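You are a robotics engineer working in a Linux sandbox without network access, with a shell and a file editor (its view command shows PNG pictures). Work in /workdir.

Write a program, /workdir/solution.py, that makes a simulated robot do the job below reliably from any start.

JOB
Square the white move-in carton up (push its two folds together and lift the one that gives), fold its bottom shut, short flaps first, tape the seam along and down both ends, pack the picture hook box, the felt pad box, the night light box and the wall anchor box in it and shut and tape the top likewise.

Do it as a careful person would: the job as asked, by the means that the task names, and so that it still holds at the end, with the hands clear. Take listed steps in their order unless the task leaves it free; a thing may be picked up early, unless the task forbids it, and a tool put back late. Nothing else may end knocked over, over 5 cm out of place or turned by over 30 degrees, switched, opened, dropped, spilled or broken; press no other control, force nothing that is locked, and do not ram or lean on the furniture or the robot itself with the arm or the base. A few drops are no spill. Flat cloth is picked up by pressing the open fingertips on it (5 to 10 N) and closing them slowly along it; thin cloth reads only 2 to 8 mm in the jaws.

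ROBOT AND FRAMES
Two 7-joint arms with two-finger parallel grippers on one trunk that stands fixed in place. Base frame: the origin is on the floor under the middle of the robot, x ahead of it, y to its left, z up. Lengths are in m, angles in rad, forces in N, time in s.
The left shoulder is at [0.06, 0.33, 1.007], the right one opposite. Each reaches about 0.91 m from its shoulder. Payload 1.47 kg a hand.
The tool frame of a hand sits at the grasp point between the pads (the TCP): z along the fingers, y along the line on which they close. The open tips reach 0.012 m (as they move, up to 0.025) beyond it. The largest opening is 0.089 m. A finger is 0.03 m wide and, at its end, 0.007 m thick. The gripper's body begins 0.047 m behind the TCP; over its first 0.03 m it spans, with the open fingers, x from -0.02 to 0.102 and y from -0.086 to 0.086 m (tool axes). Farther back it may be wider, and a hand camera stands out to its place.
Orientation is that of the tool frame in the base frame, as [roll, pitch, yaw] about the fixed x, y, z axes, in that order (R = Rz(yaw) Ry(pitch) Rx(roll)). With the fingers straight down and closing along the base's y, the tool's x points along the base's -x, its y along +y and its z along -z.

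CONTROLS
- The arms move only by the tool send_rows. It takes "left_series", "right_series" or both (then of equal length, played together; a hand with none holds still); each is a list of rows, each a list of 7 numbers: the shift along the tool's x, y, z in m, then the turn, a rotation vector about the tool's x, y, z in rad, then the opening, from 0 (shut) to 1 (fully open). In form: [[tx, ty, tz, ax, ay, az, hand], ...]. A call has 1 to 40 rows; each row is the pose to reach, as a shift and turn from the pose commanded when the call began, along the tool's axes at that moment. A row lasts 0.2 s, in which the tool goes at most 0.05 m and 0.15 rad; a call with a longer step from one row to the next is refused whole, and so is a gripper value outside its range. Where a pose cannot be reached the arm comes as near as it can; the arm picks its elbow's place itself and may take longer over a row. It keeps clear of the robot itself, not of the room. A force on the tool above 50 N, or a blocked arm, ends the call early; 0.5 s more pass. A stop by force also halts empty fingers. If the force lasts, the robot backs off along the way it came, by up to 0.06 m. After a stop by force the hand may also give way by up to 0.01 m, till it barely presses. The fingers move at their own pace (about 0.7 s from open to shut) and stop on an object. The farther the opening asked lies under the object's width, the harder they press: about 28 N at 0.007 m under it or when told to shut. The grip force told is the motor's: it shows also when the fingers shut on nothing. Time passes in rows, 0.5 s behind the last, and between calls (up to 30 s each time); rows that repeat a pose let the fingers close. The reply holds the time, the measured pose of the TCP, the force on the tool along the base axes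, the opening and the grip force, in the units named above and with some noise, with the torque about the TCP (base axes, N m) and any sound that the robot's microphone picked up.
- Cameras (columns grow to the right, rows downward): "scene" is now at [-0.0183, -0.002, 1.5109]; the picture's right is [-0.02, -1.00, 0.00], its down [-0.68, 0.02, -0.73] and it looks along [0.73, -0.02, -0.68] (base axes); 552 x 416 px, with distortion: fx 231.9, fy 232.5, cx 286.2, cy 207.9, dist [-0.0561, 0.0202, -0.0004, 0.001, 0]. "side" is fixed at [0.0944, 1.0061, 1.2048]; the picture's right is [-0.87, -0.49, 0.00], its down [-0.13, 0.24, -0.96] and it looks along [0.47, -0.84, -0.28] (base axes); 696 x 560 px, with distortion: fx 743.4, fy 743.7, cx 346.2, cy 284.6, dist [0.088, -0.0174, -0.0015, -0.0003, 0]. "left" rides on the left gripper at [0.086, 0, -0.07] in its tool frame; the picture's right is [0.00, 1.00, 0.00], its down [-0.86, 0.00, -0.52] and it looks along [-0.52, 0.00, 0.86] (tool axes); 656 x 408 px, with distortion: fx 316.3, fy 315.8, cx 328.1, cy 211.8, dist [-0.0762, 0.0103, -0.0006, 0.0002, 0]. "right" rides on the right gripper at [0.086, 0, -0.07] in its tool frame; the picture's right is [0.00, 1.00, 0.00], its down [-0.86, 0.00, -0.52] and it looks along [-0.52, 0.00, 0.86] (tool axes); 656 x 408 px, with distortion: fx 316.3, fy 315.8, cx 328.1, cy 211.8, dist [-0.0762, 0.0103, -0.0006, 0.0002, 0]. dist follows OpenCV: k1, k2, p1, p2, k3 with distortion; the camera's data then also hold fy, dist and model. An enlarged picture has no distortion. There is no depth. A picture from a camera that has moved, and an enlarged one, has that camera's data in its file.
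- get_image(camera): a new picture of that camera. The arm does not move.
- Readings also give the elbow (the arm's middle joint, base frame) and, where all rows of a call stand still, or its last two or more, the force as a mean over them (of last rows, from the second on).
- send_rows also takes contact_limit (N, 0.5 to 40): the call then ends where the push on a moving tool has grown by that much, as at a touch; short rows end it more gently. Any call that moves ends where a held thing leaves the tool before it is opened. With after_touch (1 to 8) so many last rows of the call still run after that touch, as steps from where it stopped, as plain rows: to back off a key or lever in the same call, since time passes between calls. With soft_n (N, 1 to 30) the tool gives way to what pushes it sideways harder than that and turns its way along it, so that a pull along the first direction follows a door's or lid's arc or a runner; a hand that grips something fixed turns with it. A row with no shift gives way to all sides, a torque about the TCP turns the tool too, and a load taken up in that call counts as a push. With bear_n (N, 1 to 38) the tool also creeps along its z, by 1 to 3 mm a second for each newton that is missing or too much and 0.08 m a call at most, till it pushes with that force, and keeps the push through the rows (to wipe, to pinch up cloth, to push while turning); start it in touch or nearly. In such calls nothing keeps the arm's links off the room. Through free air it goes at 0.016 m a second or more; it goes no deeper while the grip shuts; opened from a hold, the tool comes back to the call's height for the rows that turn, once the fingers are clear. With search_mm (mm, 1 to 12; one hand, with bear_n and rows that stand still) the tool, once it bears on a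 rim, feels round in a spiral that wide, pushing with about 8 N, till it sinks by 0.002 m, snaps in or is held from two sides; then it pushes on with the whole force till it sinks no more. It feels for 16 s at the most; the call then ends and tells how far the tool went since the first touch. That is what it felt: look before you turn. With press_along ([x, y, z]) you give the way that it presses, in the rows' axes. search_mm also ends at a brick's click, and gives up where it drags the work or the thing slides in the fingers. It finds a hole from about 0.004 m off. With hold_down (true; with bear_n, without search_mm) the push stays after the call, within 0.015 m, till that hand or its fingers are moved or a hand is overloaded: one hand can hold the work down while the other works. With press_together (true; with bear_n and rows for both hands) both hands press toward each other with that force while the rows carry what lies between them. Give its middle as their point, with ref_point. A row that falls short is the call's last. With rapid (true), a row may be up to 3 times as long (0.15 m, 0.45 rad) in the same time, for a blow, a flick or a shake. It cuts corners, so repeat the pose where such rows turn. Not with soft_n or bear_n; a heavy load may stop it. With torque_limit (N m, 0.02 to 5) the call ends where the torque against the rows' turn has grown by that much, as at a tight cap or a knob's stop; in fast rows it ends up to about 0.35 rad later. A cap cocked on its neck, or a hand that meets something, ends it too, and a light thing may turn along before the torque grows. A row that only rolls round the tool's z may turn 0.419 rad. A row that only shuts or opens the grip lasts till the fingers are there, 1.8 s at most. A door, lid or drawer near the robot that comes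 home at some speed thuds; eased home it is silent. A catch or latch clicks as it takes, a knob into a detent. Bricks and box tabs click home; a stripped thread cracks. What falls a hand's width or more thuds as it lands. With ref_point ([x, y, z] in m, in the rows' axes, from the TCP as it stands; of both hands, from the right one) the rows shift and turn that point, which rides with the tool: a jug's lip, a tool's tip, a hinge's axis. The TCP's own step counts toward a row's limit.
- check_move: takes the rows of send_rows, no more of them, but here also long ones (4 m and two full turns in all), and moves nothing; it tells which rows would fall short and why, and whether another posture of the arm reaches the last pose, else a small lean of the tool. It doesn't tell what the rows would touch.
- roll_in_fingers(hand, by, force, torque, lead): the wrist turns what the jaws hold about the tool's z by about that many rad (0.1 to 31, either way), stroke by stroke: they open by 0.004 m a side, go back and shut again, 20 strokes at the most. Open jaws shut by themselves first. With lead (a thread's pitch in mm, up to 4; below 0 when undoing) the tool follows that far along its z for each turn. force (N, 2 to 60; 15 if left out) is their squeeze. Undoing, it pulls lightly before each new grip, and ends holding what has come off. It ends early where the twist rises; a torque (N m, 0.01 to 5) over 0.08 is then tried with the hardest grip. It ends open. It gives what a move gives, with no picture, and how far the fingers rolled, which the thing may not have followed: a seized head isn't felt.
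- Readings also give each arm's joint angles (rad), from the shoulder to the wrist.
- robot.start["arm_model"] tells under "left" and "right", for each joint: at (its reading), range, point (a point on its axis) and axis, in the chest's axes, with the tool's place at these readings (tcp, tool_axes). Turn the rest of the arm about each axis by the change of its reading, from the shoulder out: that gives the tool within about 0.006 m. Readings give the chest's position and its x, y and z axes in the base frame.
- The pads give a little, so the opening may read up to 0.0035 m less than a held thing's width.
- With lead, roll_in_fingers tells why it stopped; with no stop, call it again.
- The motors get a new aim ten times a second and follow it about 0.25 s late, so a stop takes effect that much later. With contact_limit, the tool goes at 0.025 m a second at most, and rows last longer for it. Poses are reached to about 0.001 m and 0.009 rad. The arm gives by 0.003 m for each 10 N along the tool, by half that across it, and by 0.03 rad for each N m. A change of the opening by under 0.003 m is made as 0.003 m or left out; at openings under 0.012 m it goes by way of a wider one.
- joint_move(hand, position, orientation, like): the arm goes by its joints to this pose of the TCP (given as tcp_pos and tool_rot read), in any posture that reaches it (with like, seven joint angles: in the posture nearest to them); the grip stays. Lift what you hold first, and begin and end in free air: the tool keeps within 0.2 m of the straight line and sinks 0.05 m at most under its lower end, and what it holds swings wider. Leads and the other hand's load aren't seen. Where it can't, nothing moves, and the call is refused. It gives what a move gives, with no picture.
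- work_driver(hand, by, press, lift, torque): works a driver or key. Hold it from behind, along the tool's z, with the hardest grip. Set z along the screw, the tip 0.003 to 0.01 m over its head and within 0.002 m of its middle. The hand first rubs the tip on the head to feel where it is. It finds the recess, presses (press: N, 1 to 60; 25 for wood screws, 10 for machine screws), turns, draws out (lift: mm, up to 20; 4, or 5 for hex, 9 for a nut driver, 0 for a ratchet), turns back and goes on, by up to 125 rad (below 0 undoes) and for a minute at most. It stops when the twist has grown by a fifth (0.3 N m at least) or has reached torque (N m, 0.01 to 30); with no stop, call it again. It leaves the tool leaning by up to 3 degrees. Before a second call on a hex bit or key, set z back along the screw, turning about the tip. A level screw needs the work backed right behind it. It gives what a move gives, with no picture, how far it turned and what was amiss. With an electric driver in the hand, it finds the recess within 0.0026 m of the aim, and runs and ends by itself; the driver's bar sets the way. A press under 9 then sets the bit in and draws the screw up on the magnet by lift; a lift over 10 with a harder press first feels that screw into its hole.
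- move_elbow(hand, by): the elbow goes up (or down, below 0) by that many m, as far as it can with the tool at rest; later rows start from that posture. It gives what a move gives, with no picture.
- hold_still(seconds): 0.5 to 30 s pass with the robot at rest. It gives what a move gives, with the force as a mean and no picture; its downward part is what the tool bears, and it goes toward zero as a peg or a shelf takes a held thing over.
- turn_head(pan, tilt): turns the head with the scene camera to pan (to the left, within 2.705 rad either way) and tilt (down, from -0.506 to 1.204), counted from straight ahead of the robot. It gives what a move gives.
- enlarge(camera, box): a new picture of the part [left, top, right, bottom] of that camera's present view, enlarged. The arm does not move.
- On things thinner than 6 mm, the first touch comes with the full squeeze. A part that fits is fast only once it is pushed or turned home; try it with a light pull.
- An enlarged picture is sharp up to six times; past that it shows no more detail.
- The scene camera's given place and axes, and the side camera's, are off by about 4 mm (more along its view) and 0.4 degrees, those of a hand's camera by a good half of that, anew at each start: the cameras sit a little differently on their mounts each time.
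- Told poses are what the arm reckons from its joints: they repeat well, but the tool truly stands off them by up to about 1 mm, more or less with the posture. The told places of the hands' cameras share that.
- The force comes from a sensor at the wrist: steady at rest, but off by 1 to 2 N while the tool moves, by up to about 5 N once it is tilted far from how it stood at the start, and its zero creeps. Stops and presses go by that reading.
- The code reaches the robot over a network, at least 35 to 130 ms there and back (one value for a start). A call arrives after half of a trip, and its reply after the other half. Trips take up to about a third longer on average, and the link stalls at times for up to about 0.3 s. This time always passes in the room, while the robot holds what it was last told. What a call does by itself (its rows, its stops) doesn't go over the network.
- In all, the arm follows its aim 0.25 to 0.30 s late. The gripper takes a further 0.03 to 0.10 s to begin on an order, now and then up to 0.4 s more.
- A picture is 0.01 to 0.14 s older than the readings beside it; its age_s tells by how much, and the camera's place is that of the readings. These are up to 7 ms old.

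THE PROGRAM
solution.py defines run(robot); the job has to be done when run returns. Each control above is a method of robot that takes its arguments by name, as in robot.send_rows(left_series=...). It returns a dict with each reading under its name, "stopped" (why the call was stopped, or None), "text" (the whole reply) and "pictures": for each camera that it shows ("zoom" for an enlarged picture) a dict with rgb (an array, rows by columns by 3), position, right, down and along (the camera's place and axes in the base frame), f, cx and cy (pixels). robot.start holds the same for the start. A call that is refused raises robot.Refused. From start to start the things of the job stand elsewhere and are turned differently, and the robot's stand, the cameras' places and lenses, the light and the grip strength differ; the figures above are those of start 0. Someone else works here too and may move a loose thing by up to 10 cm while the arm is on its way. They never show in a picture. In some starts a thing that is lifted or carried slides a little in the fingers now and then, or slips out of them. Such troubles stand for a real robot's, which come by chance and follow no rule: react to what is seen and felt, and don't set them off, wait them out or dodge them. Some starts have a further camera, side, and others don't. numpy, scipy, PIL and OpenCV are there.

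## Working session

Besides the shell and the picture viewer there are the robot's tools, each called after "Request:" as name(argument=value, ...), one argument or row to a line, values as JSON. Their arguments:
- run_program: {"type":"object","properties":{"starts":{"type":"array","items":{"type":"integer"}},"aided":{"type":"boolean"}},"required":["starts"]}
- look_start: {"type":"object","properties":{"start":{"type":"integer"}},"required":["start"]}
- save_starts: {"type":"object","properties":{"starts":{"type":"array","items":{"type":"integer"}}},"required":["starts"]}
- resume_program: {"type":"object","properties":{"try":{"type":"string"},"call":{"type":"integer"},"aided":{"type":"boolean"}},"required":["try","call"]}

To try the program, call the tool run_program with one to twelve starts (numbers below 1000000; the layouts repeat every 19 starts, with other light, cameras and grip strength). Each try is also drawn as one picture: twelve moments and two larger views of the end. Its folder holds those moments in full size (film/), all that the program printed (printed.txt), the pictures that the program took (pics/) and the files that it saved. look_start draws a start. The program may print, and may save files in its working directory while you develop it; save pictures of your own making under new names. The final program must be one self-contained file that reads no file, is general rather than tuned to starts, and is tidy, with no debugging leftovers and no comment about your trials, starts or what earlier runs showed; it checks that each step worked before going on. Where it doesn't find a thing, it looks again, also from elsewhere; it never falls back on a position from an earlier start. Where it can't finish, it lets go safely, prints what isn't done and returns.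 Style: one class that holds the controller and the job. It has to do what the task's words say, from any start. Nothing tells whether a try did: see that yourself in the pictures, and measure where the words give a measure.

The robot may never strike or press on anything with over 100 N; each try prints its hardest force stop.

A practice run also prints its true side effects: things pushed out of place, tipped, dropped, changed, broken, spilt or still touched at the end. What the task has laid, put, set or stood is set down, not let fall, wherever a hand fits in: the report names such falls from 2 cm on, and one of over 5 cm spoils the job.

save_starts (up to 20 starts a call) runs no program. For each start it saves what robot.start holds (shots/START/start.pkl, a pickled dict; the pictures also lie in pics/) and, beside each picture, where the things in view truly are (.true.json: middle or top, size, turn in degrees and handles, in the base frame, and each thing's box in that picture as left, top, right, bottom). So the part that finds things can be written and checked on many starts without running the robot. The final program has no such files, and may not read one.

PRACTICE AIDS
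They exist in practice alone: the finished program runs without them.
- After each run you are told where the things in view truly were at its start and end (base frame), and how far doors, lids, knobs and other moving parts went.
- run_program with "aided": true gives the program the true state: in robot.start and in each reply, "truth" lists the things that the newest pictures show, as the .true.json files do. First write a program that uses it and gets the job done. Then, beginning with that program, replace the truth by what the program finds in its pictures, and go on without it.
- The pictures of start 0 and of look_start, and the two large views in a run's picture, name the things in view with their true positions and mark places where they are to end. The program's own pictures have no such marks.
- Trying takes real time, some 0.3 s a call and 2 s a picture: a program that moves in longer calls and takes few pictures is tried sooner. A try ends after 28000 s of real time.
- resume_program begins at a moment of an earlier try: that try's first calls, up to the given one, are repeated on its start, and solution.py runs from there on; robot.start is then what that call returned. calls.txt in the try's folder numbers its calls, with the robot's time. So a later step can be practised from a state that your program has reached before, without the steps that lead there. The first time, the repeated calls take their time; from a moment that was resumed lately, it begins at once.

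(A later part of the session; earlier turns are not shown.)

View /workdir/v/a.png

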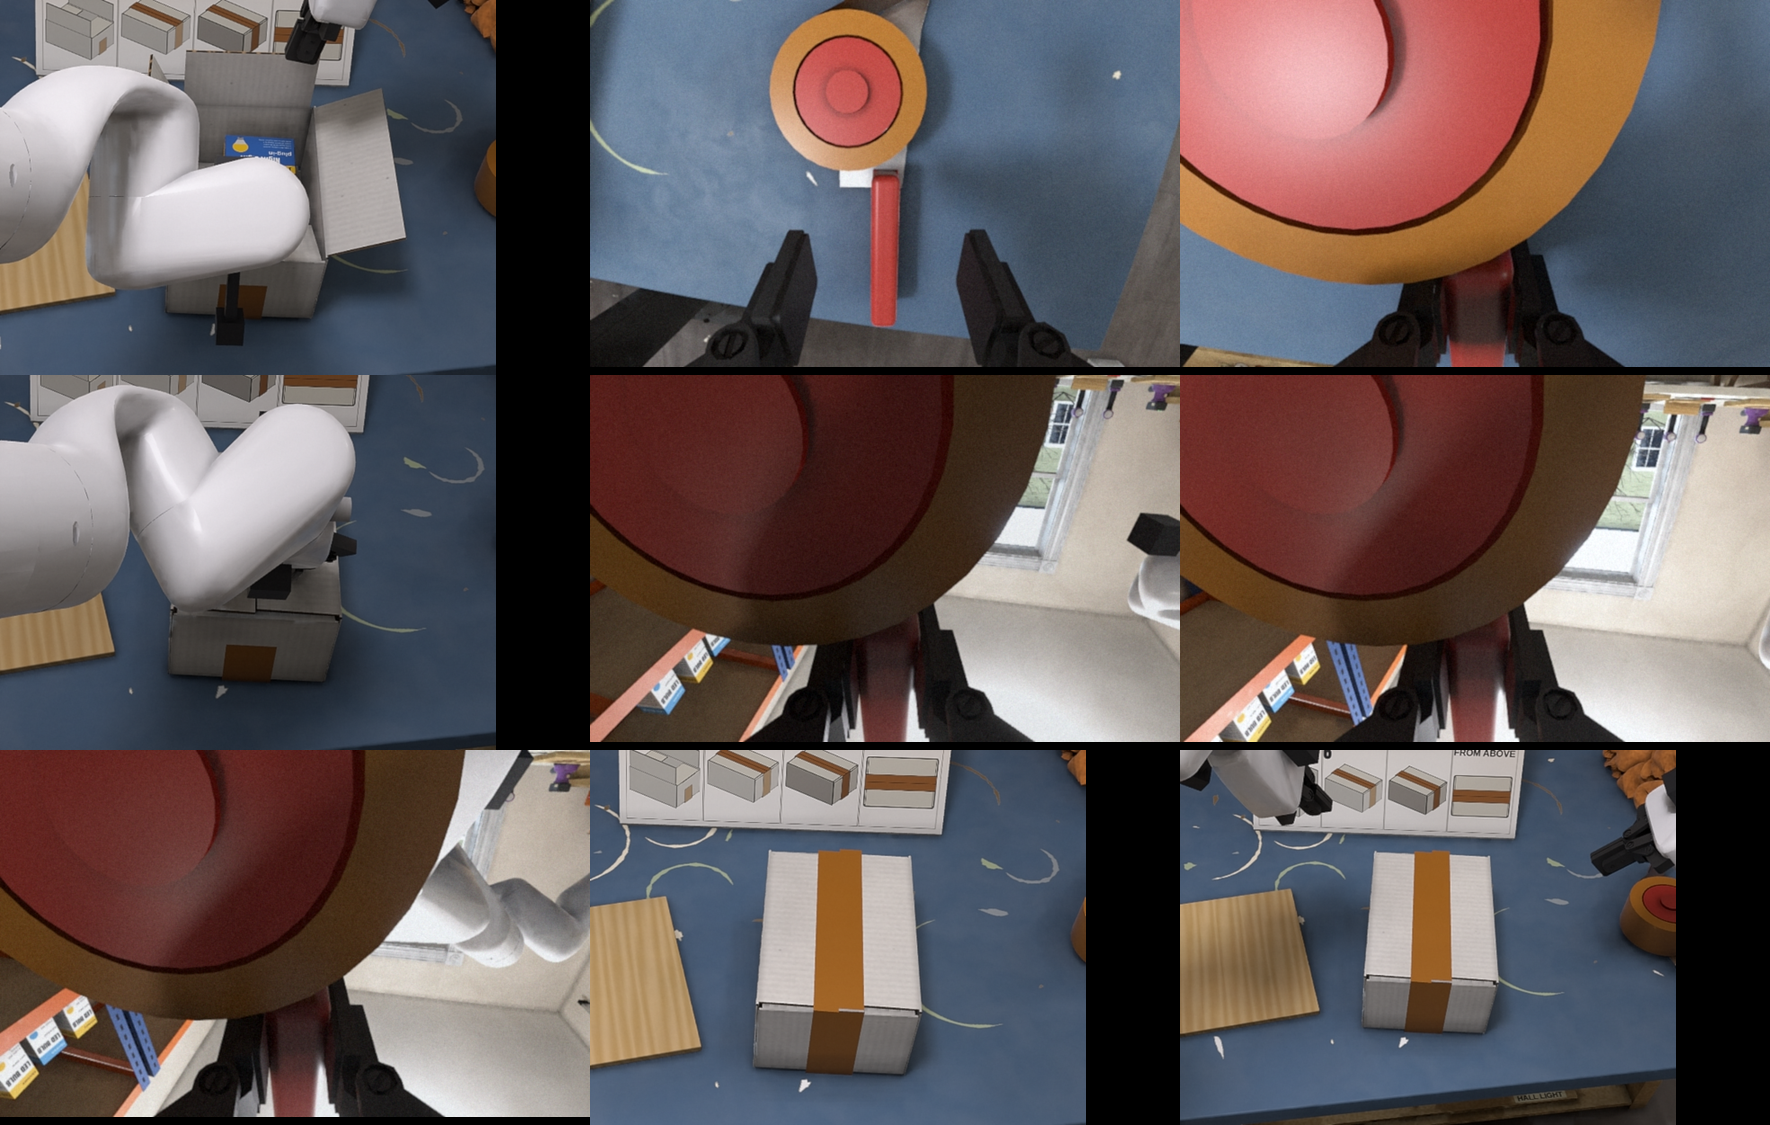

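```bash
cd /workdir && ls && wc -l src/*.py && cat build.sh && cat src/d_job.py
```

```text
__pycache__
a.sh
build.sh
cam.py
clear.py
dry.py
e.py
ed.py
exp1.py
g.py
g1.py
g2.py
ih.py
jumps.py
kin.py
l.sh
lay.pkl
lib.py
lib0.py
m.sh
mont.py
p.sh
p1.py
p2.py
pics
plan.py
roll2.py
rolls.pkl
rolls.py
runs
shots
solution.py
src
src_064
src_077
src_079
src_083
src_087
start0
steps.txt
summ.py
t.py
tabs.py
v
  443 src/a_head.py
  199 src/b_ctrl.py
  237 src/c_see.py
  786 src/d_job.py
   65 src/e_run.py
  128 src/z_dev.py
 1858 total
#!/bin/bash
# build.sh                       -> final solution.py
# build.sh STATE step step ...   -> dev solution.py (STATE = - or run:name)
cd /workdir
if [ $# = 0 ]; then cat src/[a-y]_*.py > solution.py; else
  st=$1; shift
  [ "$st" = - ] && st="" || st=$(ls /workdir/runs/${st%%:*}*/state_*${st##*:}*.pkl | head -1)
  cat src/[a-z]_*.py e.py > solution.py
  python3 - "$st" "$@" >> solution.py <<'PY'
import sys
print('STATE=%r\nSTEPS=%r'%(sys.argv[1],sys.argv[2:]))
PY
  [ -n "$st" ] && grep -h "=== $(basename $st .pkl | cut -c7-)" $(dirname $st)/log.txt
fi
python3 -m py_compile solution.py

    # Squaring the carton up

    def survey(self):
        self.park(*HANDS, height=1.0)
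        self.call("turn_head", pan=-0.12, tilt=0.87)
        self.look_around()
        self.carton = self.calibrate(self.find_flat())
        self.gun = self.find_gun()
        self.gun_hold = upright_hold(self.gun)
        self.map_table(self.carton)

    def calibrate(self, flat):
        """Correct the scene camera by the hand camera's nearer view of the flat carton."""
        for _ in range(3):
            self.travel({"right": Pose(point(flat, z=0.98) - 0.05 * AHEAD, leaning(-AHEAD, 20, AHEAD), OPEN)}, 1.0)
            near, seen = fit_edges(self.picture("get_image", camera="right"), FLAT_EDGES, flat, 0.035, 4)
            self.park("right", height=1.0)
            before, flat = flat, self.fit_flat(flat)
            if seen > 0.6 and apart(flat, before) < 0.004:
                self.correct_sight(point(flat, z=FLAT_TOP), point(near, z=FLAT_TOP))
                return near
        raise Trouble("the cameras do not agree on the flat carton")

    def hover(self, stances, height, find):
        """Look at the carton, bring the hands to their stances over it and see that it is still there."""
        before, loaded = None, {hand: self.aim[hand] for hand in HANDS if self.held[hand]}
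        for _ in range(4):
            self.park(*(hand for hand in HANDS if hand not in loaded), height=height)
            place = find()
            self.travel(stances(place), height)
            if self.stays_put() or (before and apart(before, place) < 0.004):
                return place
            before = place
            if loaded:
                self.travel(loaded, height)
        raise Trouble("the carton does not stay in its place")

    @staticmethod
    def squaring_hands(flat):
        """The hand that stops the one fold and the hand that lifts the other."""
        return HANDS if sin(flat.yaw) < 0 else HANDS[::-1]

    @staticmethod
    def stopping(flat, angle, squeeze):
        """Shut fingers against the fold that stays down; they lean away as the wall comes up."""
        way = heading(flat.yaw)
        lean, rise = np.interp(angle, [45, 75, 100], [15, 42, 50]), np.interp(angle, [45, 80, 100], [0, 0.032, 0.045])
        edge = point(flat, -FLAT[0] / 2, z=TABLE + CARD + rise) - 0.02 * crosswise(flat)
        edge += way * (squeeze + rise * math.tan(math.radians(90 - max(angle, 45))))
        return tips_at(edge - 0.007 * (way * cos(lean) + UP * sin(lean)), leaning(-way, lean, crosswise(flat)))

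    @staticmethod
    def lifting(flat, angle, squeeze):
        """Open fingers astride the fold that gives, on its arc."""
        way, gap, lean = heading(flat.yaw), 0.05, 20
        fold = point(flat, (LENGTH - WIDTH) / 2 + WIDTH * cos(angle), z=TABLE + CARD + WIDTH * sin(angle))
        drop = np.interp(angle, [25, 70, 85, 100], [-0.0008, 0.0135, 0.0135, 0.017])
        slope = min(sin(lean) / cos(lean), cos(angle) / sin(angle))
        edge = fold - 0.02 * crosswise(flat) - UP * drop + way * (CARD * sin(angle) - max(drop, 0.0) * slope)
        edge -= squeeze * (way * cos(min(angle, 45)) + UP * sin(min(angle, 45)) * (angle > 10))
        return tips_at(edge - (way * cos(lean) - UP * sin(lean)) * gap / 2, leaning(way, lean, crosswise(flat)), gap)

    @staticmethod
    def dragging(flat, height):
        return tips_at(point(flat, z=FLAT_TOP + height), leaning(-crosswise(flat), 8, crosswise(flat)), OPEN)

    def flat_spot(self, flat):
        """Where the flat carton leaves room for a hand at each fold."""
        stop, lifter = self.squaring_hands(flat)
        body = patch(-FLAT[0] / 2, FLAT[0] / 2, -FLAT[1] / 2, FLAT[1] / 2)
        near = 0.02 * np.sign(sin(flat.yaw))
        zones = np.vstack([body, patch(-FLAT[0] / 2 - 0.04, -FLAT[0] / 2, -FLAT[1] / 2, FLAT[1] / 2),
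                           patch(FLAT[0] / 2, FLAT[0] / 2 + 0.065, near - 0.02, near + 0.02)])

        def poses(place):
            return [(stop, self.stopping(place, 2, -0.015)), (lifter, self.lifting(place, 2, -0.015)),
                    (lifter, self.lifting(place, 110, 0.0)), (lifter, self.lifting(place, 133, 0.0)),
                    *self.clamp(self.lying(place), LENGTH, TABLE + 0.1, 60 if stop == "left" else -30).items()]

        foot = patch(-FLAT[0] / 2 - 0.02, 0.1, -0.05, 0.05)
        return self.best_spot(flat, [flat.yaw], zones, foot, poses, body)

    def make_room(self):
        """Press on the flat carton and slide it clear of its neighbours."""
        for _ in range(5):
            spot = self.flat_spot(self.carton)
            if apart(self.carton, spot) < 0.012:
                return
            self.travel({"right": self.dragging(self.carton, 0.1)}, 0.95)
            flat = self.fit_flat(self.carton)
            if apart(flat, self.carton) < 0.02:
                self.go("right", self.dragging(flat, 0.015))
                self.tare("right")
                if not self.touch("right", -0.03 * UP):
                    raise Trouble("the flat carton is not under the hand")
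                self.hold_down("right", 7.0, give=0.0004)
                self.nudge("right", point(spot) - point(flat))
                self.nudge("right", 0.02 * UP)
                flat = flat._replace(x=spot.x, y=spot.y)
            self.park("right", height=0.95)
            self.carton = self.fit_flat(flat)
        raise Trouble("the flat carton does not slide clear")

    def square_up(self):
        """Square the carton, and again from where it has sunk to if it does not stay up."""
        for _ in range(4):
            angle = self.find_tube()
            if angle > 70:
                self.bottom_near = self.squaring_hands(self.carton)[0] == "left"
                return
            if angle == 2:
                self.carton = self.fit_flat(self.carton)
                self.make_room()
            self.lift_fold(self.carton, angle)
        raise Trouble("the carton does not stay square")

    def lift_fold(self, flat, start):
        """Push the folds together, lift the one that gives and bend the creases past square."""
        stop, lifter = self.squaring_hands(flat)
        way = heading(flat.yaw)
        stances = {stop: self.stopping(flat, 2, -0.014), lifter: self.lifting(flat, 2, -0.014)}
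        self.travel({hand: shifted(pose, 0.17 * UP) for hand, pose in stances.items()}, 0.96)
        if start == 2 and apart(self.fit_flat(flat), flat) > 0.008:
            raise Trouble("the flat carton has been moved")
        self.move({hand: [shifted(pose, 0.008 * UP)] for hand, pose in stances.items()})
        self.tare(*HANDS)
        errors = {}
        for hand, pose in stances.items():
            self.touch(hand, -0.022 * UP)
            error = self.pose(hand).at[2] - touching(TABLE * UP, UP, pose.axes, pose.gap).at[2]
            errors[hand] = UP * error * (abs(error) < 0.003)
            self.nudge(hand, 0.003 * UP)

        def play(steps, speed):
            """Steps are the lifter's angle, the stop's angle and the squeeze; returns the push on the fold."""
            self.move({stop: [shifted(self.stopping(flat, at, squeeze), errors[stop]) for _, at, squeeze in steps],
                       lifter: [shifted(self.lifting(flat, at, squeeze), errors[lifter]) for at, _, squeeze in steps]},
                      speed)
            return -self.force(lifter) @ way

        angle = max(start, 30)
        play([(start, start, squeeze) for squeeze in (-0.014, 0.0, 0.007)], SLOW)
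        push = play([(at, at, 0.007) for at in np.linspace(start, angle, 15)], EASY)
        while start == 2:       # It rises as one plate, under a growing push, until its creases give.
            angle += 5
            before, push = push, play([(angle, min(angle, 45), 0.007)], EASY)
            if push < before + 0.8:
                break
            if push > 32 or angle > 55:
                play([(at, min(at, 45), 0.007) for at in np.linspace(angle, 2, 15)] + [(2, 2, -0.014)], EASY)
                raise Trouble("the fold does not give")
        play([(at, at, np.interp(at, [angle, angle + 15], [0.007, 0.0])) for at in np.linspace(angle, 103, 18)], EASY)
        retreat = [within_reach(stop, shifted(self.aim[stop], (UP - way) * 0.04 * step)) for step in range(1, 7)]
        self.move({stop: retreat, lifter: [self.lifting(flat, at, 0.0) for at in (106, 111, 118, 125, 131, 135)]}, EASY)
        self.wait(12)
        self.go(lifter, *(self.lifting(flat, at, 0.0) for at in range(128, 95, -8)),
                shifted(self.lifting(flat, 88, -0.01), 0.04 * UP), speed=EASY)
        self.nudge(lifter, 0.06 * UP + 0.12 * way, FAST)

    # Turning it over

    @staticmethod
    def lying(flat, angle=90):
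        """The middle of the squared carton, with its yaw from left to right."""
        return Place(*point(flat, (cos(angle) - 1) * WIDTH / 2)[:2], wrap(flat.yaw + 90, 180) - 90)

    @staticmethod
    def clamp(place, span, z, pitch, squeeze=0.0):
        """The hands on two opposite walls: the left is a pivot, the right's two fingers do the turning."""
        way = heading(place.yaw)
        wrist = UP * cos(pitch) - heading(place.yaw + 90) * sin(pitch)
        pivot, turner = leaning(-way, 28, -way), frame(-way * sin(26) - wrist * cos(26), way)
        middle, half = point(place, z=z), (span + 2 * CARD) / 2 - squeeze
        return {"left": tips_at(middle - way * half + 0.012 * pivot[:, 0], pivot),
                "right": tips_at(middle + way * half + 0.012 * turner[:, 0], turner, 0.06)}

    def roll(self, find, end, span, heights, pitches):
        """Clamp the carton between the hands, lift it, give it a quarter turn and set it down."""
        def play(steps, speed):
            poses = [self.clamp(place, span, z, pitch, squeeze) for place, z, pitch, squeeze in steps]
            self.move({hand: [pose[hand] for pose in poses] for hand in HANDS}, speed)

        def clamped():
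            return min(abs(self.force(hand) @ heading(start.yaw)) for hand in HANDS) > 4.0

        (low, high, rest), (first, last) = heights, pitches
        start = self.hover(lambda place: self.clamp(place, span, low + 0.17, np.clip(first, 0, 45), -0.035),
                           low + 0.19, find)
        astride = self.clamp(start, span, low + 0.1, first, -0.03)
        self.move({hand: [within_reach(hand, astride[hand])] for hand in HANDS})
        play([(start, low, first, -0.025)], FAST)
        self.tare(*HANDS)
        play([(start, low, first, 0.008)], 0.006)
        if not clamped():
            raise Trouble("the carton is not between the hands")
        play([(start, high, first, 0.008)] + [(between(start, end, share), high, first + (last - first) * share, 0.008)
                                              for share in np.linspace(0, 1, 10)[1:]], 0.02)
        if not clamped():
            raise Trouble("the carton has left the hands")
        play([(end, rest + 0.01, last, 0.008)], EASY)
        play([(end, rest, last, 0.008), (end, rest, last, -0.004), (end, rest, last, -0.025)], SLOW)
        above = self.clamp(end, span, rest + 0.17, np.clip(last, 0, 45), -0.04)
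        self.move({hand: [shifted(self.aim[hand], 0.03 * UP), within_reach(hand, above[hand])] for hand in HANDS})

    def taping_needs(self, place, middle):
        """The poses of the taping that stretch and fold the arms the most."""
        top = middle + HEIGHT / 2
        beside = shifted(self.taping(place, 0.144, TABLE + 0.055, 0), 0.11 * heading(place.yaw - 90))
        return [("left", self.holding_strip(place, top)), ("left", self.holding_seam(place, top)), ("right", beside),
                ("right", self.taping(place, 0.138, top - 0.05, 0)),
                ("right", self.taping(place, -0.135, top, NEAR_LEAN))]

    def work_spot(self, middle):
        """Where both hands can shut and tape the carton whose walls have their middle at this height.

        The best place for the taping alone, close to that, is noted as well.
        """
        def needs(place):
            needed = [*self.taping_needs(place, middle), ("left", self.folding_long("left", place, middle, 85)),
                      *self.clamp(place._replace(yaw=place.yaw - 90), WIDTH, middle, -30).items()]
            if middle == UPRIGHT:
                return needed + [("left", self.packing(place, box, *step))
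                                 for box in BOXES[:2] for step in ((0.0,), (0.175, 12))]
            return needed + [("left", self.beside_long("left", place, middle)),
                             *((hand, self.folding_short(hand, place, middle, angle))
                               for hand in HANDS for angle in (0, 110))]

        foot = patch(-LENGTH / 2, LENGTH / 2, -WIDTH / 2, WIDTH / 2)
        hands = (patch(-0.08, 0.08, 0.0, WIDTH / 2 + 0.055) if middle == UPRIGHT
                 else patch(-0.03, 0.03, -WIDTH / 2 - 0.055, WIDTH / 2 + 0.055))
        taping = np.vstack([foot, patch(0.0, LENGTH / 2 + 0.09, -0.03, 0.03)])
        gun = joined(self.taping(Place(0.0, 0.0, 0.0), -0.135, middle + HEIGHT / 2, NEAR_LEAN), inverse(self.gun_hold))
        search = partial(self.best_spot, yaws=range(-22, 3, 4), foot=foot * 0.85, butt=gun.at + gun.axes @ GUN_BUTT)
        spot = search(Place(0.63, -0.15, -14), zones=np.vstack([taping, hands]), poses=needs)
        self.taping_spot = search(spot, zones=taping, poses=partial(self.taping_needs, middle=middle))
        return spot

    @staticmethod
    def pinching(hand, place, middle, depth, gap, angle=0.0):
        """A hand astride the rim of the long flap on its side, which is bent outward by this angle."""
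        way, outward = heading(place.yaw), heading(place.yaw + 90) * SIDES[hand]
        flap, skew = UP * cos(angle) + outward * sin(angle), 0.45 if hand == "left" else 0.0
        hinge = point(place, z=middle + HEIGHT / 2) + outward * WIDTH / 2
        return tips_at(hinge + flap * (FLAP - depth), frame(way * skew - flap, way), gap)
< truncated lines 314-574 >
...      return joined(Pose(edge + axes[:, 1] * box.width / 2, axes), self.box_hold(box))._replace(gap=None)

    def choose_hold(self, box, place):
        """The hand, turn and pitch to take a box with: those for packing if there is reach and room."""
        def spare(choice):
            pose = joined(lying_pose(place, BOARD), self.box_hold(box, *choice[1:]))
            return min(spare_reach(choice[0], pose), spare_room(self.carton, pose))

        for hands, turns, pitch in ((["left"], (0, 180), BOX_PITCH), (HANDS, (0, 180), 35),
                                    (HANDS, (0, 90, 180, 270), 35), (HANDS, (0, 90, 180, 270), 50)):
            best = max(((hand, turn, pitch) for hand in hands for turn in turns), key=spare)
            if spare(best) > 0.008:
                return best
        raise Trouble(f"the {box.name} lies out of reach")

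    def take_box(self, box):
        """Find a box, look again from above, grip it and lift it; returns the hand and its pitch."""
        for _ in range(4):
            guess = place = self.find_box(box)
            hand, turn, pitch = self.choose_hold(box, place)
            hold = self.box_hold(box, turn, pitch)
            wide = hold._replace(gap=min(OPEN, hold.gap + 0.024))

            def above(height):
                pose = joined(lying_pose(place, BOARD), wide)
                return within_reach(hand, shifted(pose, height * unit(UP - pose.axes[:, 2])))

            self.travel({hand: above(0.12)}, 0.98)
            place, seen = self.fit_box(self.picture("get_image", camera=hand), box, guess, 0.018)
            if seen > 0.75:
                self.go(hand, above(0.04))
                self.tare(hand)
                if not self.touch(hand, above(0.0).at - self.aim[hand].at, 4.0):
                    if abs(self.grip(hand, hold.gap - 0.005) - hold.gap) < 0.004:
                        self.held[hand], self.box_grip, self.last_box = box, hold, box
                        self.correct_sight(point(guess, z=BOARD + box.height), point(place, z=BOARD + box.height))
                        self.go(hand, *(above(height)._replace(gap=None) for height in (0.04, 0.12)), speed=0.02)
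                        return hand, pitch
                self.grip(hand, wide.gap)
                self.go(hand, above(0.12))
            self.park(hand, height=0.98)
        raise Trouble(f"the {box.name} is not to be had")

    def set_down(self, hand, pose):
        """Lower the box that a hand holds until it rests, at about this pose, and open the jaws a little."""
        self.tare(hand)
        rests = (self.send(self.rows({hand: [shifted(pose, 0.012 * UP)]}, 0.005, 0.05), contact_limit=5.0)
                 or self.touch(hand, -0.035 * UP))
        if not rests or self.pose(hand).at[2] > pose.at[2] + 0.024:      # It may have slid down in the jaws.
            raise Trouble(f"the {self.held[hand].name} does not come to rest where it should")
        self.held[hand] = None
        self.grip(hand, min(OPEN, self.pose(hand).gap + 0.0095))

    def put_aside(self, hand):
        """Put the box that a hand holds on a free spot from where the left hand can pack it."""
        def poses(place):
            return [(hand, joined(lying_pose(place, TABLE), self.box_grip)),
                    ("left", joined(lying_pose(place, TABLE), self.box_hold(self.held[hand])))]

        zones = patch(-0.07, 0.07, -0.07, 0.07)
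        spot = self.best_spot(Place(0.55, 0.15, -20), range(-80, 41, 20), zones, zones, poses)
        goal = poses(spot)[0][1]._replace(gap=None)
        self.travel({hand: shifted(goal, 0.06 * UP)}, 0.98)
        self.set_down(hand, goal)
        self.last_box = None
        self.nudge(hand, 0.08 * UP)
        self.park(hand, height=0.98)

    def pack(self, box):
        for _ in range(3):
            self.find_carton(UPRIGHT, SHORT_UP)
            if box == self.last_box and self.lies_inside(box):
                return
            self.map_table()
            hand, pitch = self.take_box(box)
            if pitch == BOX_PITCH:
                break
            self.put_aside(hand)
        else:
            raise Trouble(f"the {box.name} stays out of reach")
        self.go("left", within_reach("left", shifted(self.aim["left"], (0.99 - self.aim["left"].at[2]) * UP)))
        place = self.hover(lambda place: {"left": self.packing(place, box, 0.2, 15)}, 0.99,
                           lambda: self.find_carton(UPRIGHT, SHORT_UP))
        above, inside = (within_reach("left", self.packing(place, box, *step), 0.003) for step in ((0.175, 12), (0.0,)))
        self.go("left", above)
        self.set_down("left", inside)
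        self.nudge("left", 0.04 * UP)
        self.go("left", above, speed=0.025)
        if not self.lies_inside(box):
            raise Trouble(f"the {box.name} does not lie in the carton")

    def lies_inside(self, box):
        """Whether the left hand's camera sees the colour of this box within the carton's walls."""
        self.travel({"left": self.packing(self.carton, box, 0.2, 15)}, 0.99)
        picture = self.picture("get_image", camera="left")
        self.park("left", height=0.99)
        inside = lattice(np.arange(-0.1, 0.1, 0.003), np.arange(-0.065, 0.065, 0.003), FLOOR + 0.05)
        shown = colours(sample(picture["rgb"], project(picture, placed(self.carton, inside))))[box.label]
        return shown.sum() * 0.003 ** 2 > 0.15 * box.length * box.width

    # Taping

    def gripping_gun(self, gun, height, gap, tilt=0.0, pitch=0.0):
        turn = Rotation.from_euler("xy", [tilt, pitch], degrees=True).as_matrix()
        tilted = Pose(GUN_RIM - turn @ GUN_RIM + height * UP, turn)
        return joined(joined(lying_pose(gun), tilted), self.gun_hold)._replace(gap=gap)

    def taping(self, place, along, z, lean):
        """The hand that has the gun's roller here, with the handle leaning toward the near end."""
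        axes = frame(heading(place.yaw - 90), heading(place.yaw) * sin(lean) - UP * cos(lean))
        return joined(Pose(point(place, along, 0.0, z) - axes @ ROLLER, axes), self.gun_hold)

    def take_gun(self):
        for _ in range(3):
            above = joined(lying_pose(self.gun, 0.13), on_gun(20))._replace(gap=0.06)
            self.travel({"right": above}, 1.03)
            gun, seen = fit_edges(self.picture("get_image", camera="right"), GUN_EDGES, self.gun, 0.02, 6)
            if seen > 0.5:
                self.gun_hold = self.first_hold = upright_hold(gun)
                self.go("right", self.gripping_gun(gun, 0.035, 0.06))
                self.tare("right")
                if not self.touch("right", -0.035 * UP, 4.0) and abs(self.grip("right", 0.0) - 0.023) < 0.005:
                    if not self.gun_home:
                        self.correct_sight(point(self.gun, z=ROLL_TOP), point(gun, z=ROLL_TOP))
                    self.gun, self.gun_home, self.first_slip = gun, self.gun_home or gun, self.find_slip()
                    self.held["right"] = GUN
                    return
                self.grip("right", 0.06)
                self.go("right", within_reach("right", above))
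            self.park("right")
            self.gun = self.find_gun()
        raise Trouble("the tape gun is not to be had")

    def gun_way(self, place, along, height, pitch=90, slide=0.0):
        """The gun's way on the table from a place, and on through the air till it hangs beside the carton.

        It is tilted on the table first: lifted level, it would sag in the jaws. With slide it stays down for longer.
        """
        beside = Place(*point(self.carton, along - GUN_RIM[0], -0.08 - GUN_RIM[1])[:2], self.carton.yaw)
        nearer = between(Place(min(place.x, 0.67), max(place.y, -0.55), -35.0), beside, slide)
        low = [self.gripping_gun(between(place, nearer, share), 0.001 * (share > 0), 0.0, tilt)
               for share, tilt in ((0.0, 0), (0.1, 0), (0.7, 0), (0.8, 15), (0.9, 30), (1.0, 45))]
        high = [self.gripping_gun(between(nearer, beside, share), np.interp(share, [0, 1 / 3, 1], [0, 0.055, height]),
                                  0.0, min(90, 45 + pitch * share / 1.2), pitch * share)
                for share in np.linspace(0, 1, 7)[1:]]
        return low, high

    def put_gun_back(self, low, high=()):
        """Take the gun backward along a way that begins at its home, and let go of it there."""
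        self.go("right", *high[::-1], speed=0.025, turn=0.09)
        self.held["right"] = None
        self.go("right", *low[::-1], speed=EASY, turn=0.07)
        self.grip("right", 0.06)
        self.go("right", within_reach("right", shifted(self.aim["right"], 0.12 * UP)))
        self.gun = self.gun_home

    def return_gun(self):
        """From the near wall the gun goes aside and straight down to the table, where a slip does no harm."""
        if self.held["right"]:
            foot = self.middle + HEIGHT / 2 - TAPE_ENDS[self.middle]
            self.put_gun_back(*self.gun_way(self.gun_home, -0.17, foot - TABLE, 72, 0.4))
        self.park(*HANDS)

    def fetch_gun(self):
        """See that the gun is back in its place; if it has slipped out on the way, slide it there."""
        self.gun = self.fit_gun(self.gun_home) or self.find_gun()
        if apart(self.gun, self.gun_home) > 0.04:
            self.take_gun()
            self.put_gun_back([self.gripping_gun(between(self.gun_home, self.gun, share), 0.001 * (share > 0), 0.0)
                               for share in np.linspace(0, 1, 9)])
            self.park("right")

    def lay_tape(self):
        """Roll the tape up the far wall, along the seam and down the near wall, and cut it.

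        Returns the stretches on which no tape was heard to unroll.
        """
        place, way, missed = self.carton, heading(self.carton.yaw), []
        top, end = self.middle + HEIGHT / 2 + CARD / 2, (LENGTH + CARD) / 2 + ROLLER_RADIUS
        foot = top - TAPE_ENDS[self.middle]

        def roll(*steps):
            self.go("right", *(self.taping(place, *step) for step in steps), speed=0.006, turn=0.05)

        def bear(direction, give, least=5.5):
            """Press the roller on; returns where it is aimed for that, along the seam and in height."""
            if not self.press("right", direction, 4.0, 0.035, give, excess=1.0):
                raise Trouble("the gun's roller does not meet the carton")
            for _ in range(3):      # A push across the handle pries the jaws, so the force may level off.
                if self.force("right") @ direction < least:
                    self.nudge("right", direction * 2.5 * give, SLOW)
            gun = joined(self.aim["right"], inverse(self.gun_hold))
            aimed = gun.at + gun.axes @ ROLLER
            return local(place, aimed)[0], aimed[2]

        def listen(stretch):
            if "rip" not in self.sounds:
                missed.append(stretch)
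            self.sounds = self.sounds.replace("rip", "")

        def carry(*poses):
            self.go("right", *poses, speed=0.025, turn=0.09)
            if not self.check_hold():
                raise Trouble("the tape gun has slid too far in the hand")

        low, high = self.gun_way(self.gun, end + 0.02, 0.055)
        carry(*low, *high)
        self.hold_down("left", 16.0)
        carry(self.taping(place, end + 0.014, foot, 0))
        roll((end + 0.01, foot, 0))
        self.tare("right")
        self.sounds = ""
        for height, least in (((foot + top) / 2, 5.5), (top, 4.2)):
            far, _ = bear(-way, 0.0012, least)
            roll((far, height, 0))
        listen("far wall")
        clear = top + ROLLER_RADIUS + 0.006
        roll((far + 0.004, top + 0.007, 0), (far, clear, 0), (far - 0.012, clear, 0))
        for along in (0.08, 0.03):
            _, height = bear(-UP, 0.0005)
            roll((along, height, 0))
        listen("seam")
        self.go("left", shifted(self.aim["left"], 0.03 * UP)._replace(gap=0.07), speed=EASY)
        self.go("left", self.holding_strip(place, top + 0.03))
        self.tare("left")
        self.go("left", self.holding_strip(place, top), speed=0.008)
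        self.hold_down("left", 16.0)
        self.check_hold()
        _, height = bear(-UP, 0.0005)
        near = -end - 0.006
        steep = max(range(NEAR_LEAN, 54, -2),
                    key=lambda lean: min(0.01, spare_reach("right", self.taping(place, near, top, lean))))
        roll((0.025, height, 0), (-0.02, height, 15), (-0.075, height - 0.002, steep))
        _, height = bear(-UP, 0.001)
        roll((near + 0.02, height, steep))
        listen("seam")
        roll((near + 0.008, top + 0.009, steep), (near, top + 0.004, steep), (near, top - 0.006, steep))
        for height, least in zip(np.linspace(top - 0.016, foot, 4), (5.5, 5.0, 4.5, 4.5)):
            near, _ = bear(way, 0.0008, least)
            roll((near, height, steep))
        listen("near wall")
        self.sounds = ""
        for lean in (50, 46, 43, 40, 37):
            if "snap" not in self.sounds:
                roll((near, foot + 0.008, lean))
        roll((near - 0.025, foot, 50))
        if "snap" not in self.sounds:
            raise Trouble("the tape is not cut")
        self.go("right", self.taping(place, near - 0.04, foot, 22), speed=EASY, turn=0.07)
        return missed

    def check_tape(self):
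        """Look whether tape lies along the whole seam and down the near wall."""
        place, top = self.find_carton(self.middle, SHUT), self.middle + HEIGHT / 2 + CARD
        seam = [point(place, along, 0.0, top) for along in np.linspace(-0.1, 0.1, 11)]
        wall = [point(place, -LENGTH / 2 - CARD, 0.0, top - drop) for drop in (0.018, 0.028, 0.038)]
        picture = self.look_at(point(place, z=self.middle), 0.2)
        for name, spots in (("along the seam", seam), ("down the near wall", wall)):
            if colours(sample(picture["rgb"], project(picture, spots)))["orange"].mean() < 0.9:
                raise Trouble(f"the tape does not lie all {name}")

    def bring_in_reach(self):
        """Look at the shut carton; the hand that holds it slides it if the gun would not get round both its ends."""
        for slides_left in (2, 1, 0):
            place = self.carton = self.glimpse(standing(self.middle, SHUT), 0.02, 7) or self.carton
            if not slides_left or min(spare_reach(*need) for need in self.taping_needs(place, self.middle)) > 0.009:
                return
            hold = joined(inverse(lying_pose(place)), self.aim["left"])
            self.go("left", *(joined(lying_pose(between(place, self.taping_spot, share)), hold)
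                              for share in np.linspace(0, 1, 5)[1:]), speed=SLOW, turn=0.03)
            self.carton = self.taping_spot

    def seal(self):
        self.fold_long_flaps()
        self.take_gun()
        self.bring_in_reach()
        missed = self.lay_tape()
        self.attempt(self.return_gun)
        if missed:
            raise Trouble(f"no tape has come off on the {missed[0]}")
        self.check_tape()
```

```bash
cd /workdir && cat src/b_ctrl.py src/e_run.py
```

```text
class CartonJob:
    """The two arms, the cameras and the steps of the job."""

    def __init__(self, robot):
        self.robot = robot
        self.reply = robot.start
        self.aim = {hand: self.pose(hand) for hand in HANDS}
        self.zero = {hand: np.zeros(3) for hand in HANDS}
        self.held = {hand: None for hand in HANDS}
        self.sounds = ""
        self.sight_error, self.sightings = np.zeros(6), []
        self.overview = self.clearance = self.table_edge = None
        self.carton = self.shape = self.flaps = self.bottom_near = self.taping_spot = None
        self.gun = self.gun_home = self.first_slip = None
        self.middle, self.top_folded = ON_FLAPS, False
        self.gun_hold = self.first_hold = self.box_grip = self.last_box = None

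    # Moving the arms

    def call(self, control, **arguments):
        reply = getattr(self.robot, control)(**arguments)
        if "left_tcp_pos" in reply:
            self.reply = reply
        self.sounds += " ".join(line for line in reply["text"].splitlines() if line.startswith("heard"))
        return reply

    def pose(self, hand):
        axes = Rotation.from_euler("xyz", self.reply[f"{hand}_tool_rot"]).as_matrix()
        return Pose(np.array(self.reply[f"{hand}_tcp_pos"]), axes, self.reply[f"{hand}_width"])

    def tare(self, *hands):
        for hand in hands:
            self.zero[hand] = np.array(self.reply[f"{hand}_ft_force"])

    def force(self, hand):
        """The force that the hand exerts, counted from its last taring."""
        return self.zero[hand] - self.reply[f"{hand}_ft_force"]

    def wait(self, seconds):
        self.call("hold_still", seconds=seconds)

    def rows(self, paths, speed, turn):
        """Cut the hands' paths into rows that are played together."""
        rows, last = [], {hand: self.aim[hand] for hand in paths}
        for poses in zip(*paths.values()):
            goal = {hand: pose._replace(gap=last[hand].gap) if pose.gap is None else pose
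                    for hand, pose in zip(paths, poses)}
            turns = {hand: turn_between(last[hand].axes, goal[hand].axes) for hand in paths}
            count = math.ceil(max(max(np.linalg.norm(goal[hand].at - last[hand].at) / speed,
                                      np.linalg.norm(turns[hand]) / turn, 1.0) for hand in paths))
            for share in np.arange(1, count + 1) / count:
                rows.append({hand: Pose(last[hand].at + (goal[hand].at - last[hand].at) * share,
                                        last[hand].axes @ Rotation.from_rotvec(turns[hand] * share).as_matrix(),
                                        goal[hand].gap) for hand in paths})
            last = goal
        return rows

    def send(self, rows, **options):
        """One call of send_rows; returns why it ended early, if it did."""
        series = {}
        for hand in rows[0]:
            start = self.aim[hand]
            series[f"{hand}_series"] = [
                [*map(float, start.axes.T @ (row[hand].at - start.at)),
                 *map(float, turn_between(start.axes, row[hand].axes)),
                 float(np.clip(row[hand].gap / OPEN, 0.0, 1.0))] for row in rows]
        reply = self.call("send_rows", **series, **options)
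        self.aim.update(rows[-1])
        reason = reply["stopped"] or next((line for line in reply["text"].splitlines() if "out of reach" in line), None)
        if reason:
            for hand in HANDS if reply["stopped"] else rows[0]:
                self.aim[hand] = self.pose(hand)._replace(gap=self.aim[hand].gap)
        for hand in HANDS:
            self.check_grip(hand)
        return reason

    def check_grip(self, hand):
        """See that a hand still has what it holds; where the grip has gone slack, the fingers get time to catch it."""
        def slack():
            return self.pose(hand).gap < 0.005 or self.reply[f"{hand}_finger_force"] < 2.0

        thing = self.held[hand]
        if thing and slack():
            self.wait(2)
            if slack():
                self.held[hand] = None
            raise Trouble(f"the {thing.name} has slipped in the {hand} hand")

    def move(self, paths, speed=FAST, turn=0.12):
        """Take each hand of paths through its poses, all in step."""
        rows, shortfalls = self.rows(paths, speed, turn), 0
        while rows:
            batch = rows[:min(40, int(2.8 / turn))]
            reason = self.send(batch)
            if not reason:
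                rows = rows[len(batch):]
                continue
            done = int(re.search(r"row (\d+)", reason + " row 1").group(1))
            if "out of reach" in reason:
                shortfalls += 1
                if shortfalls > 8 or any(np.linalg.norm(self.aim[hand].at - goal.at) > 0.012
                                         or np.linalg.norm(turn_between(self.aim[hand].axes, goal.axes)) > 0.06
                                         for hand, goal in batch[done - 1].items()):
                    raise OutOfReach(reason)
            elif "left the tool" in reason:
                done = min(done, len(rows) - 1)
            else:
                raise Trouble(reason)
            rows = self.rows({hand: [row[hand] for row in rows[done:]] for hand in paths}, speed * 1.01, turn * 1.01)

    def go(self, hand, *poses, speed=FAST, turn=0.12):
        self.move({hand: poses}, speed, turn)

    def nudge(self, hand, by, speed=EASY):
        self.go(hand, shifted(self.aim[hand], by), speed=speed)

    def grip(self, hand, gap):
        """Open or shut the jaws where they are; returns the opening reached."""
        self.go(hand, self.aim[hand]._replace(gap=gap))
        return self.pose(hand).gap

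    def touch(self, hand, by, newtons=2.0):
        """Move until the hand meets something; returns whether it did."""
        rows = self.rows({hand: [shifted(self.aim[hand], by)]}, 0.002, 0.1)[:40]
        return bool(self.send(rows, contact_limit=newtons))

    def press(self, hand, direction, newtons, limit, give=0.0008, excess=0.2):
        """Push on by short steps, which leave the other hand's hold alone; returns whether the force is reached."""
        gone = step = 0.0
        for _ in range(20):
            missing = newtons - self.force(hand) @ direction
            if -excess < missing / newtons < 0.2:
                return True
            if missing * step < 0:
                give /= 2
            step = float(np.clip(missing * give, -0.006, 0.006))
            gone += step
            if gone > limit:
                break
            self.nudge(hand, direction * step, SLOW)
        return False

    def hold_down(self, hand, newtons, give=0.0008, limit=0.022):
        if not self.press(hand, -UP, newtons, limit, give):
            raise Trouble(f"the {hand} hand finds nothing firm to press on")

    def way(self, hand, goal, height):
        """A way through free air, no lower than height, that keeps the wrist within its turn."""
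        start = self.aim[hand]
        (swing, twist), (goal_swing, goal_twist) = swing_twist(start.axes), swing_twist(goal.axes)
        wound = bearing(start.at - SHOULDERS[hand]) + SIDES[hand] * math.degrees(self.reply[f"{hand}_joint angles"][6])
        twist = wound + wrap(twist - wound)
        goal_twist = LEAST_TWIST[hand] + (goal_twist - LEAST_TWIST[hand]) % 360
        begin, end = (pose.at + UP * max(0.0, height - pose.at[2]) for pose in (start, goal))
        poses = [within_reach(hand, Pose(begin + (end - begin) * share,
                                         from_swing_twist(swing + (goal_swing - swing) * share,
                                                          twist + (goal_twist - twist) * share), goal.gap))
                 for share in np.linspace(0, 1, 7)]
        return [poses[0]._replace(gap=start.gap)] + poses[1:] + [within_reach(hand, goal)]

    def travel(self, goals, height):
        """Take hands through free air to their goals; an arm that gets stuck goes by its joints."""
        try:
            self.move({hand: self.way(hand, goal, height) for hand, goal in goals.items()})
        except OutOfReach:
            for hand, goal in goals.items():
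                self.swing(hand, self.way(hand, goal, height)[-2])
                self.go(hand, *self.way(hand, goal, height)[-2:])
        for hand in goals:      # A row that falls short under load leaves the robot with another aim than is noted.
            if not self.held[hand] and np.linalg.norm(self.pose(hand).at - self.aim[hand].at) > 0.003:
                goal, self.aim[hand] = self.aim[hand], self.pose(hand)._replace(gap=self.aim[hand].gap)
                self.go(hand, goal)

    def swing(self, hand, pose):
        """Go to a pose by the joints, into the posture with the elbow up and the wrist unwound."""
        azimuth = bearing(pose.at - SHOULDERS[hand])
        twist = wrap(swing_twist(pose.axes)[1] - azimuth)
        like = [-SIDES[hand] * math.radians(azimuth), 0.1, 0.0, 1.7, 0.0, 1.4, SIDES[hand] * math.radians(twist)]
        try:
            self.call("joint_move", hand=hand, position=pose.at.tolist(), like=like,
                      orientation=Rotation.from_matrix(pose.axes).as_euler("xyz").tolist())
        except self.robot.Refused as refusal:
            raise OutOfReach(f"the {hand} arm finds no way: {refusal}") from refusal
        self.aim[hand] = self.pose(hand)._replace(gap=self.aim[hand].gap)

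    def parked(self, hand):
        return np.linalg.norm(self.aim[hand].at - PARKED[hand]) < 0.01

    def park(self, *hands, height=1.06):
        """Take hands out of the view, and undo the twist that the arms gather on their ways."""
        goals = {hand: Pose(PARKED[hand], frame(-UP, AHEAD)) for hand in hands if not self.parked(hand)}
        if goals:
            self.travel(goals, height)
        for hand, goal in goals.items():
            if max(abs(self.reply[f"{hand}_joint angles"][joint]) for joint in (2, 4)) > 0.35:
                with contextlib.suppress(OutOfReach):
                    self.swing(hand, goal)

    # The whole job

    def withdraw(self):
        """Put down what the hands hold, let go of the carton and park."""
        def rise(hand):
            if self.held[hand]:
                raised = shifted(self.aim[hand], max(0.0, self.middle + 0.25 - self.aim[hand].at[2]) * UP)
                self.go(hand, within_reach(hand, raised), speed=0.02)

        def put_down(hand):
            if self.held[hand] == GUN:
                self.put_gun_back(*self.gun_way(self.gun_home, 0.05, self.middle + 0.11 - TABLE))
            elif self.held[hand]:
                self.put_aside(hand)

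        def let_go(hand):
            if not self.held[hand] and not self.parked(hand):
                self.grip(hand, min(OPEN, self.pose(hand).gap + 0.015))
                self.go(hand, within_reach(hand, shifted(self.aim[hand], 0.06 * UP)), speed=EASY)

        def leave(hand):
            if not self.held[hand]:
                self.park(hand)

        for action in (rise, put_down, let_go, leave) * 2:
            for hand in HANDS[::-1]:
                with contextlib.suppress(Trouble, self.robot.Refused):
                    action(hand)

    def attempt(self, step):
        """Do a step; if it fails, let go and begin it anew from what is then seen."""
        for tries_left in range(5, -1, -1):
            try:
                return step()
            except (Trouble, self.robot.Refused) as trouble:
                print(f"Trouble: {trouble}")
                self.withdraw()
                if not tries_left or any(self.held.values()):
                    raise

    def stages(self):
        return [("squaring the carton up", [self.survey, self.square_up]),
                ("standing it bottom up", [self.stand_up, self.swing_round]),
                ("folding the bottom's short flaps", [self.fold_short_flaps, self.crease_short_flaps]),
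                ("shutting and taping the bottom", [self.seal]),
                ("turning the carton upright", [self.fetch_gun, self.turn_upright, self.spread_long_flaps]),
                *((f"packing the {box.name}", [partial(self.pack, box)]) for box in BOXES),
                ("shutting and taping the top", [self.seal]),
                ("putting the tape gun back", [self.fetch_gun])]

    def do_job(self):
        stages = self.stages()
        for index, (_, steps) in enumerate(stages):
            try:
                for step in steps:
                    self.attempt(step)
            except (Trouble, self.robot.Refused):
                print("Not done: " + "; ".join(name for name, _ in stages[index:]) + ".")
                return
        print("The carton is packed and taped.")


def run(robot):
    CartonJob(robot).do_job()
```

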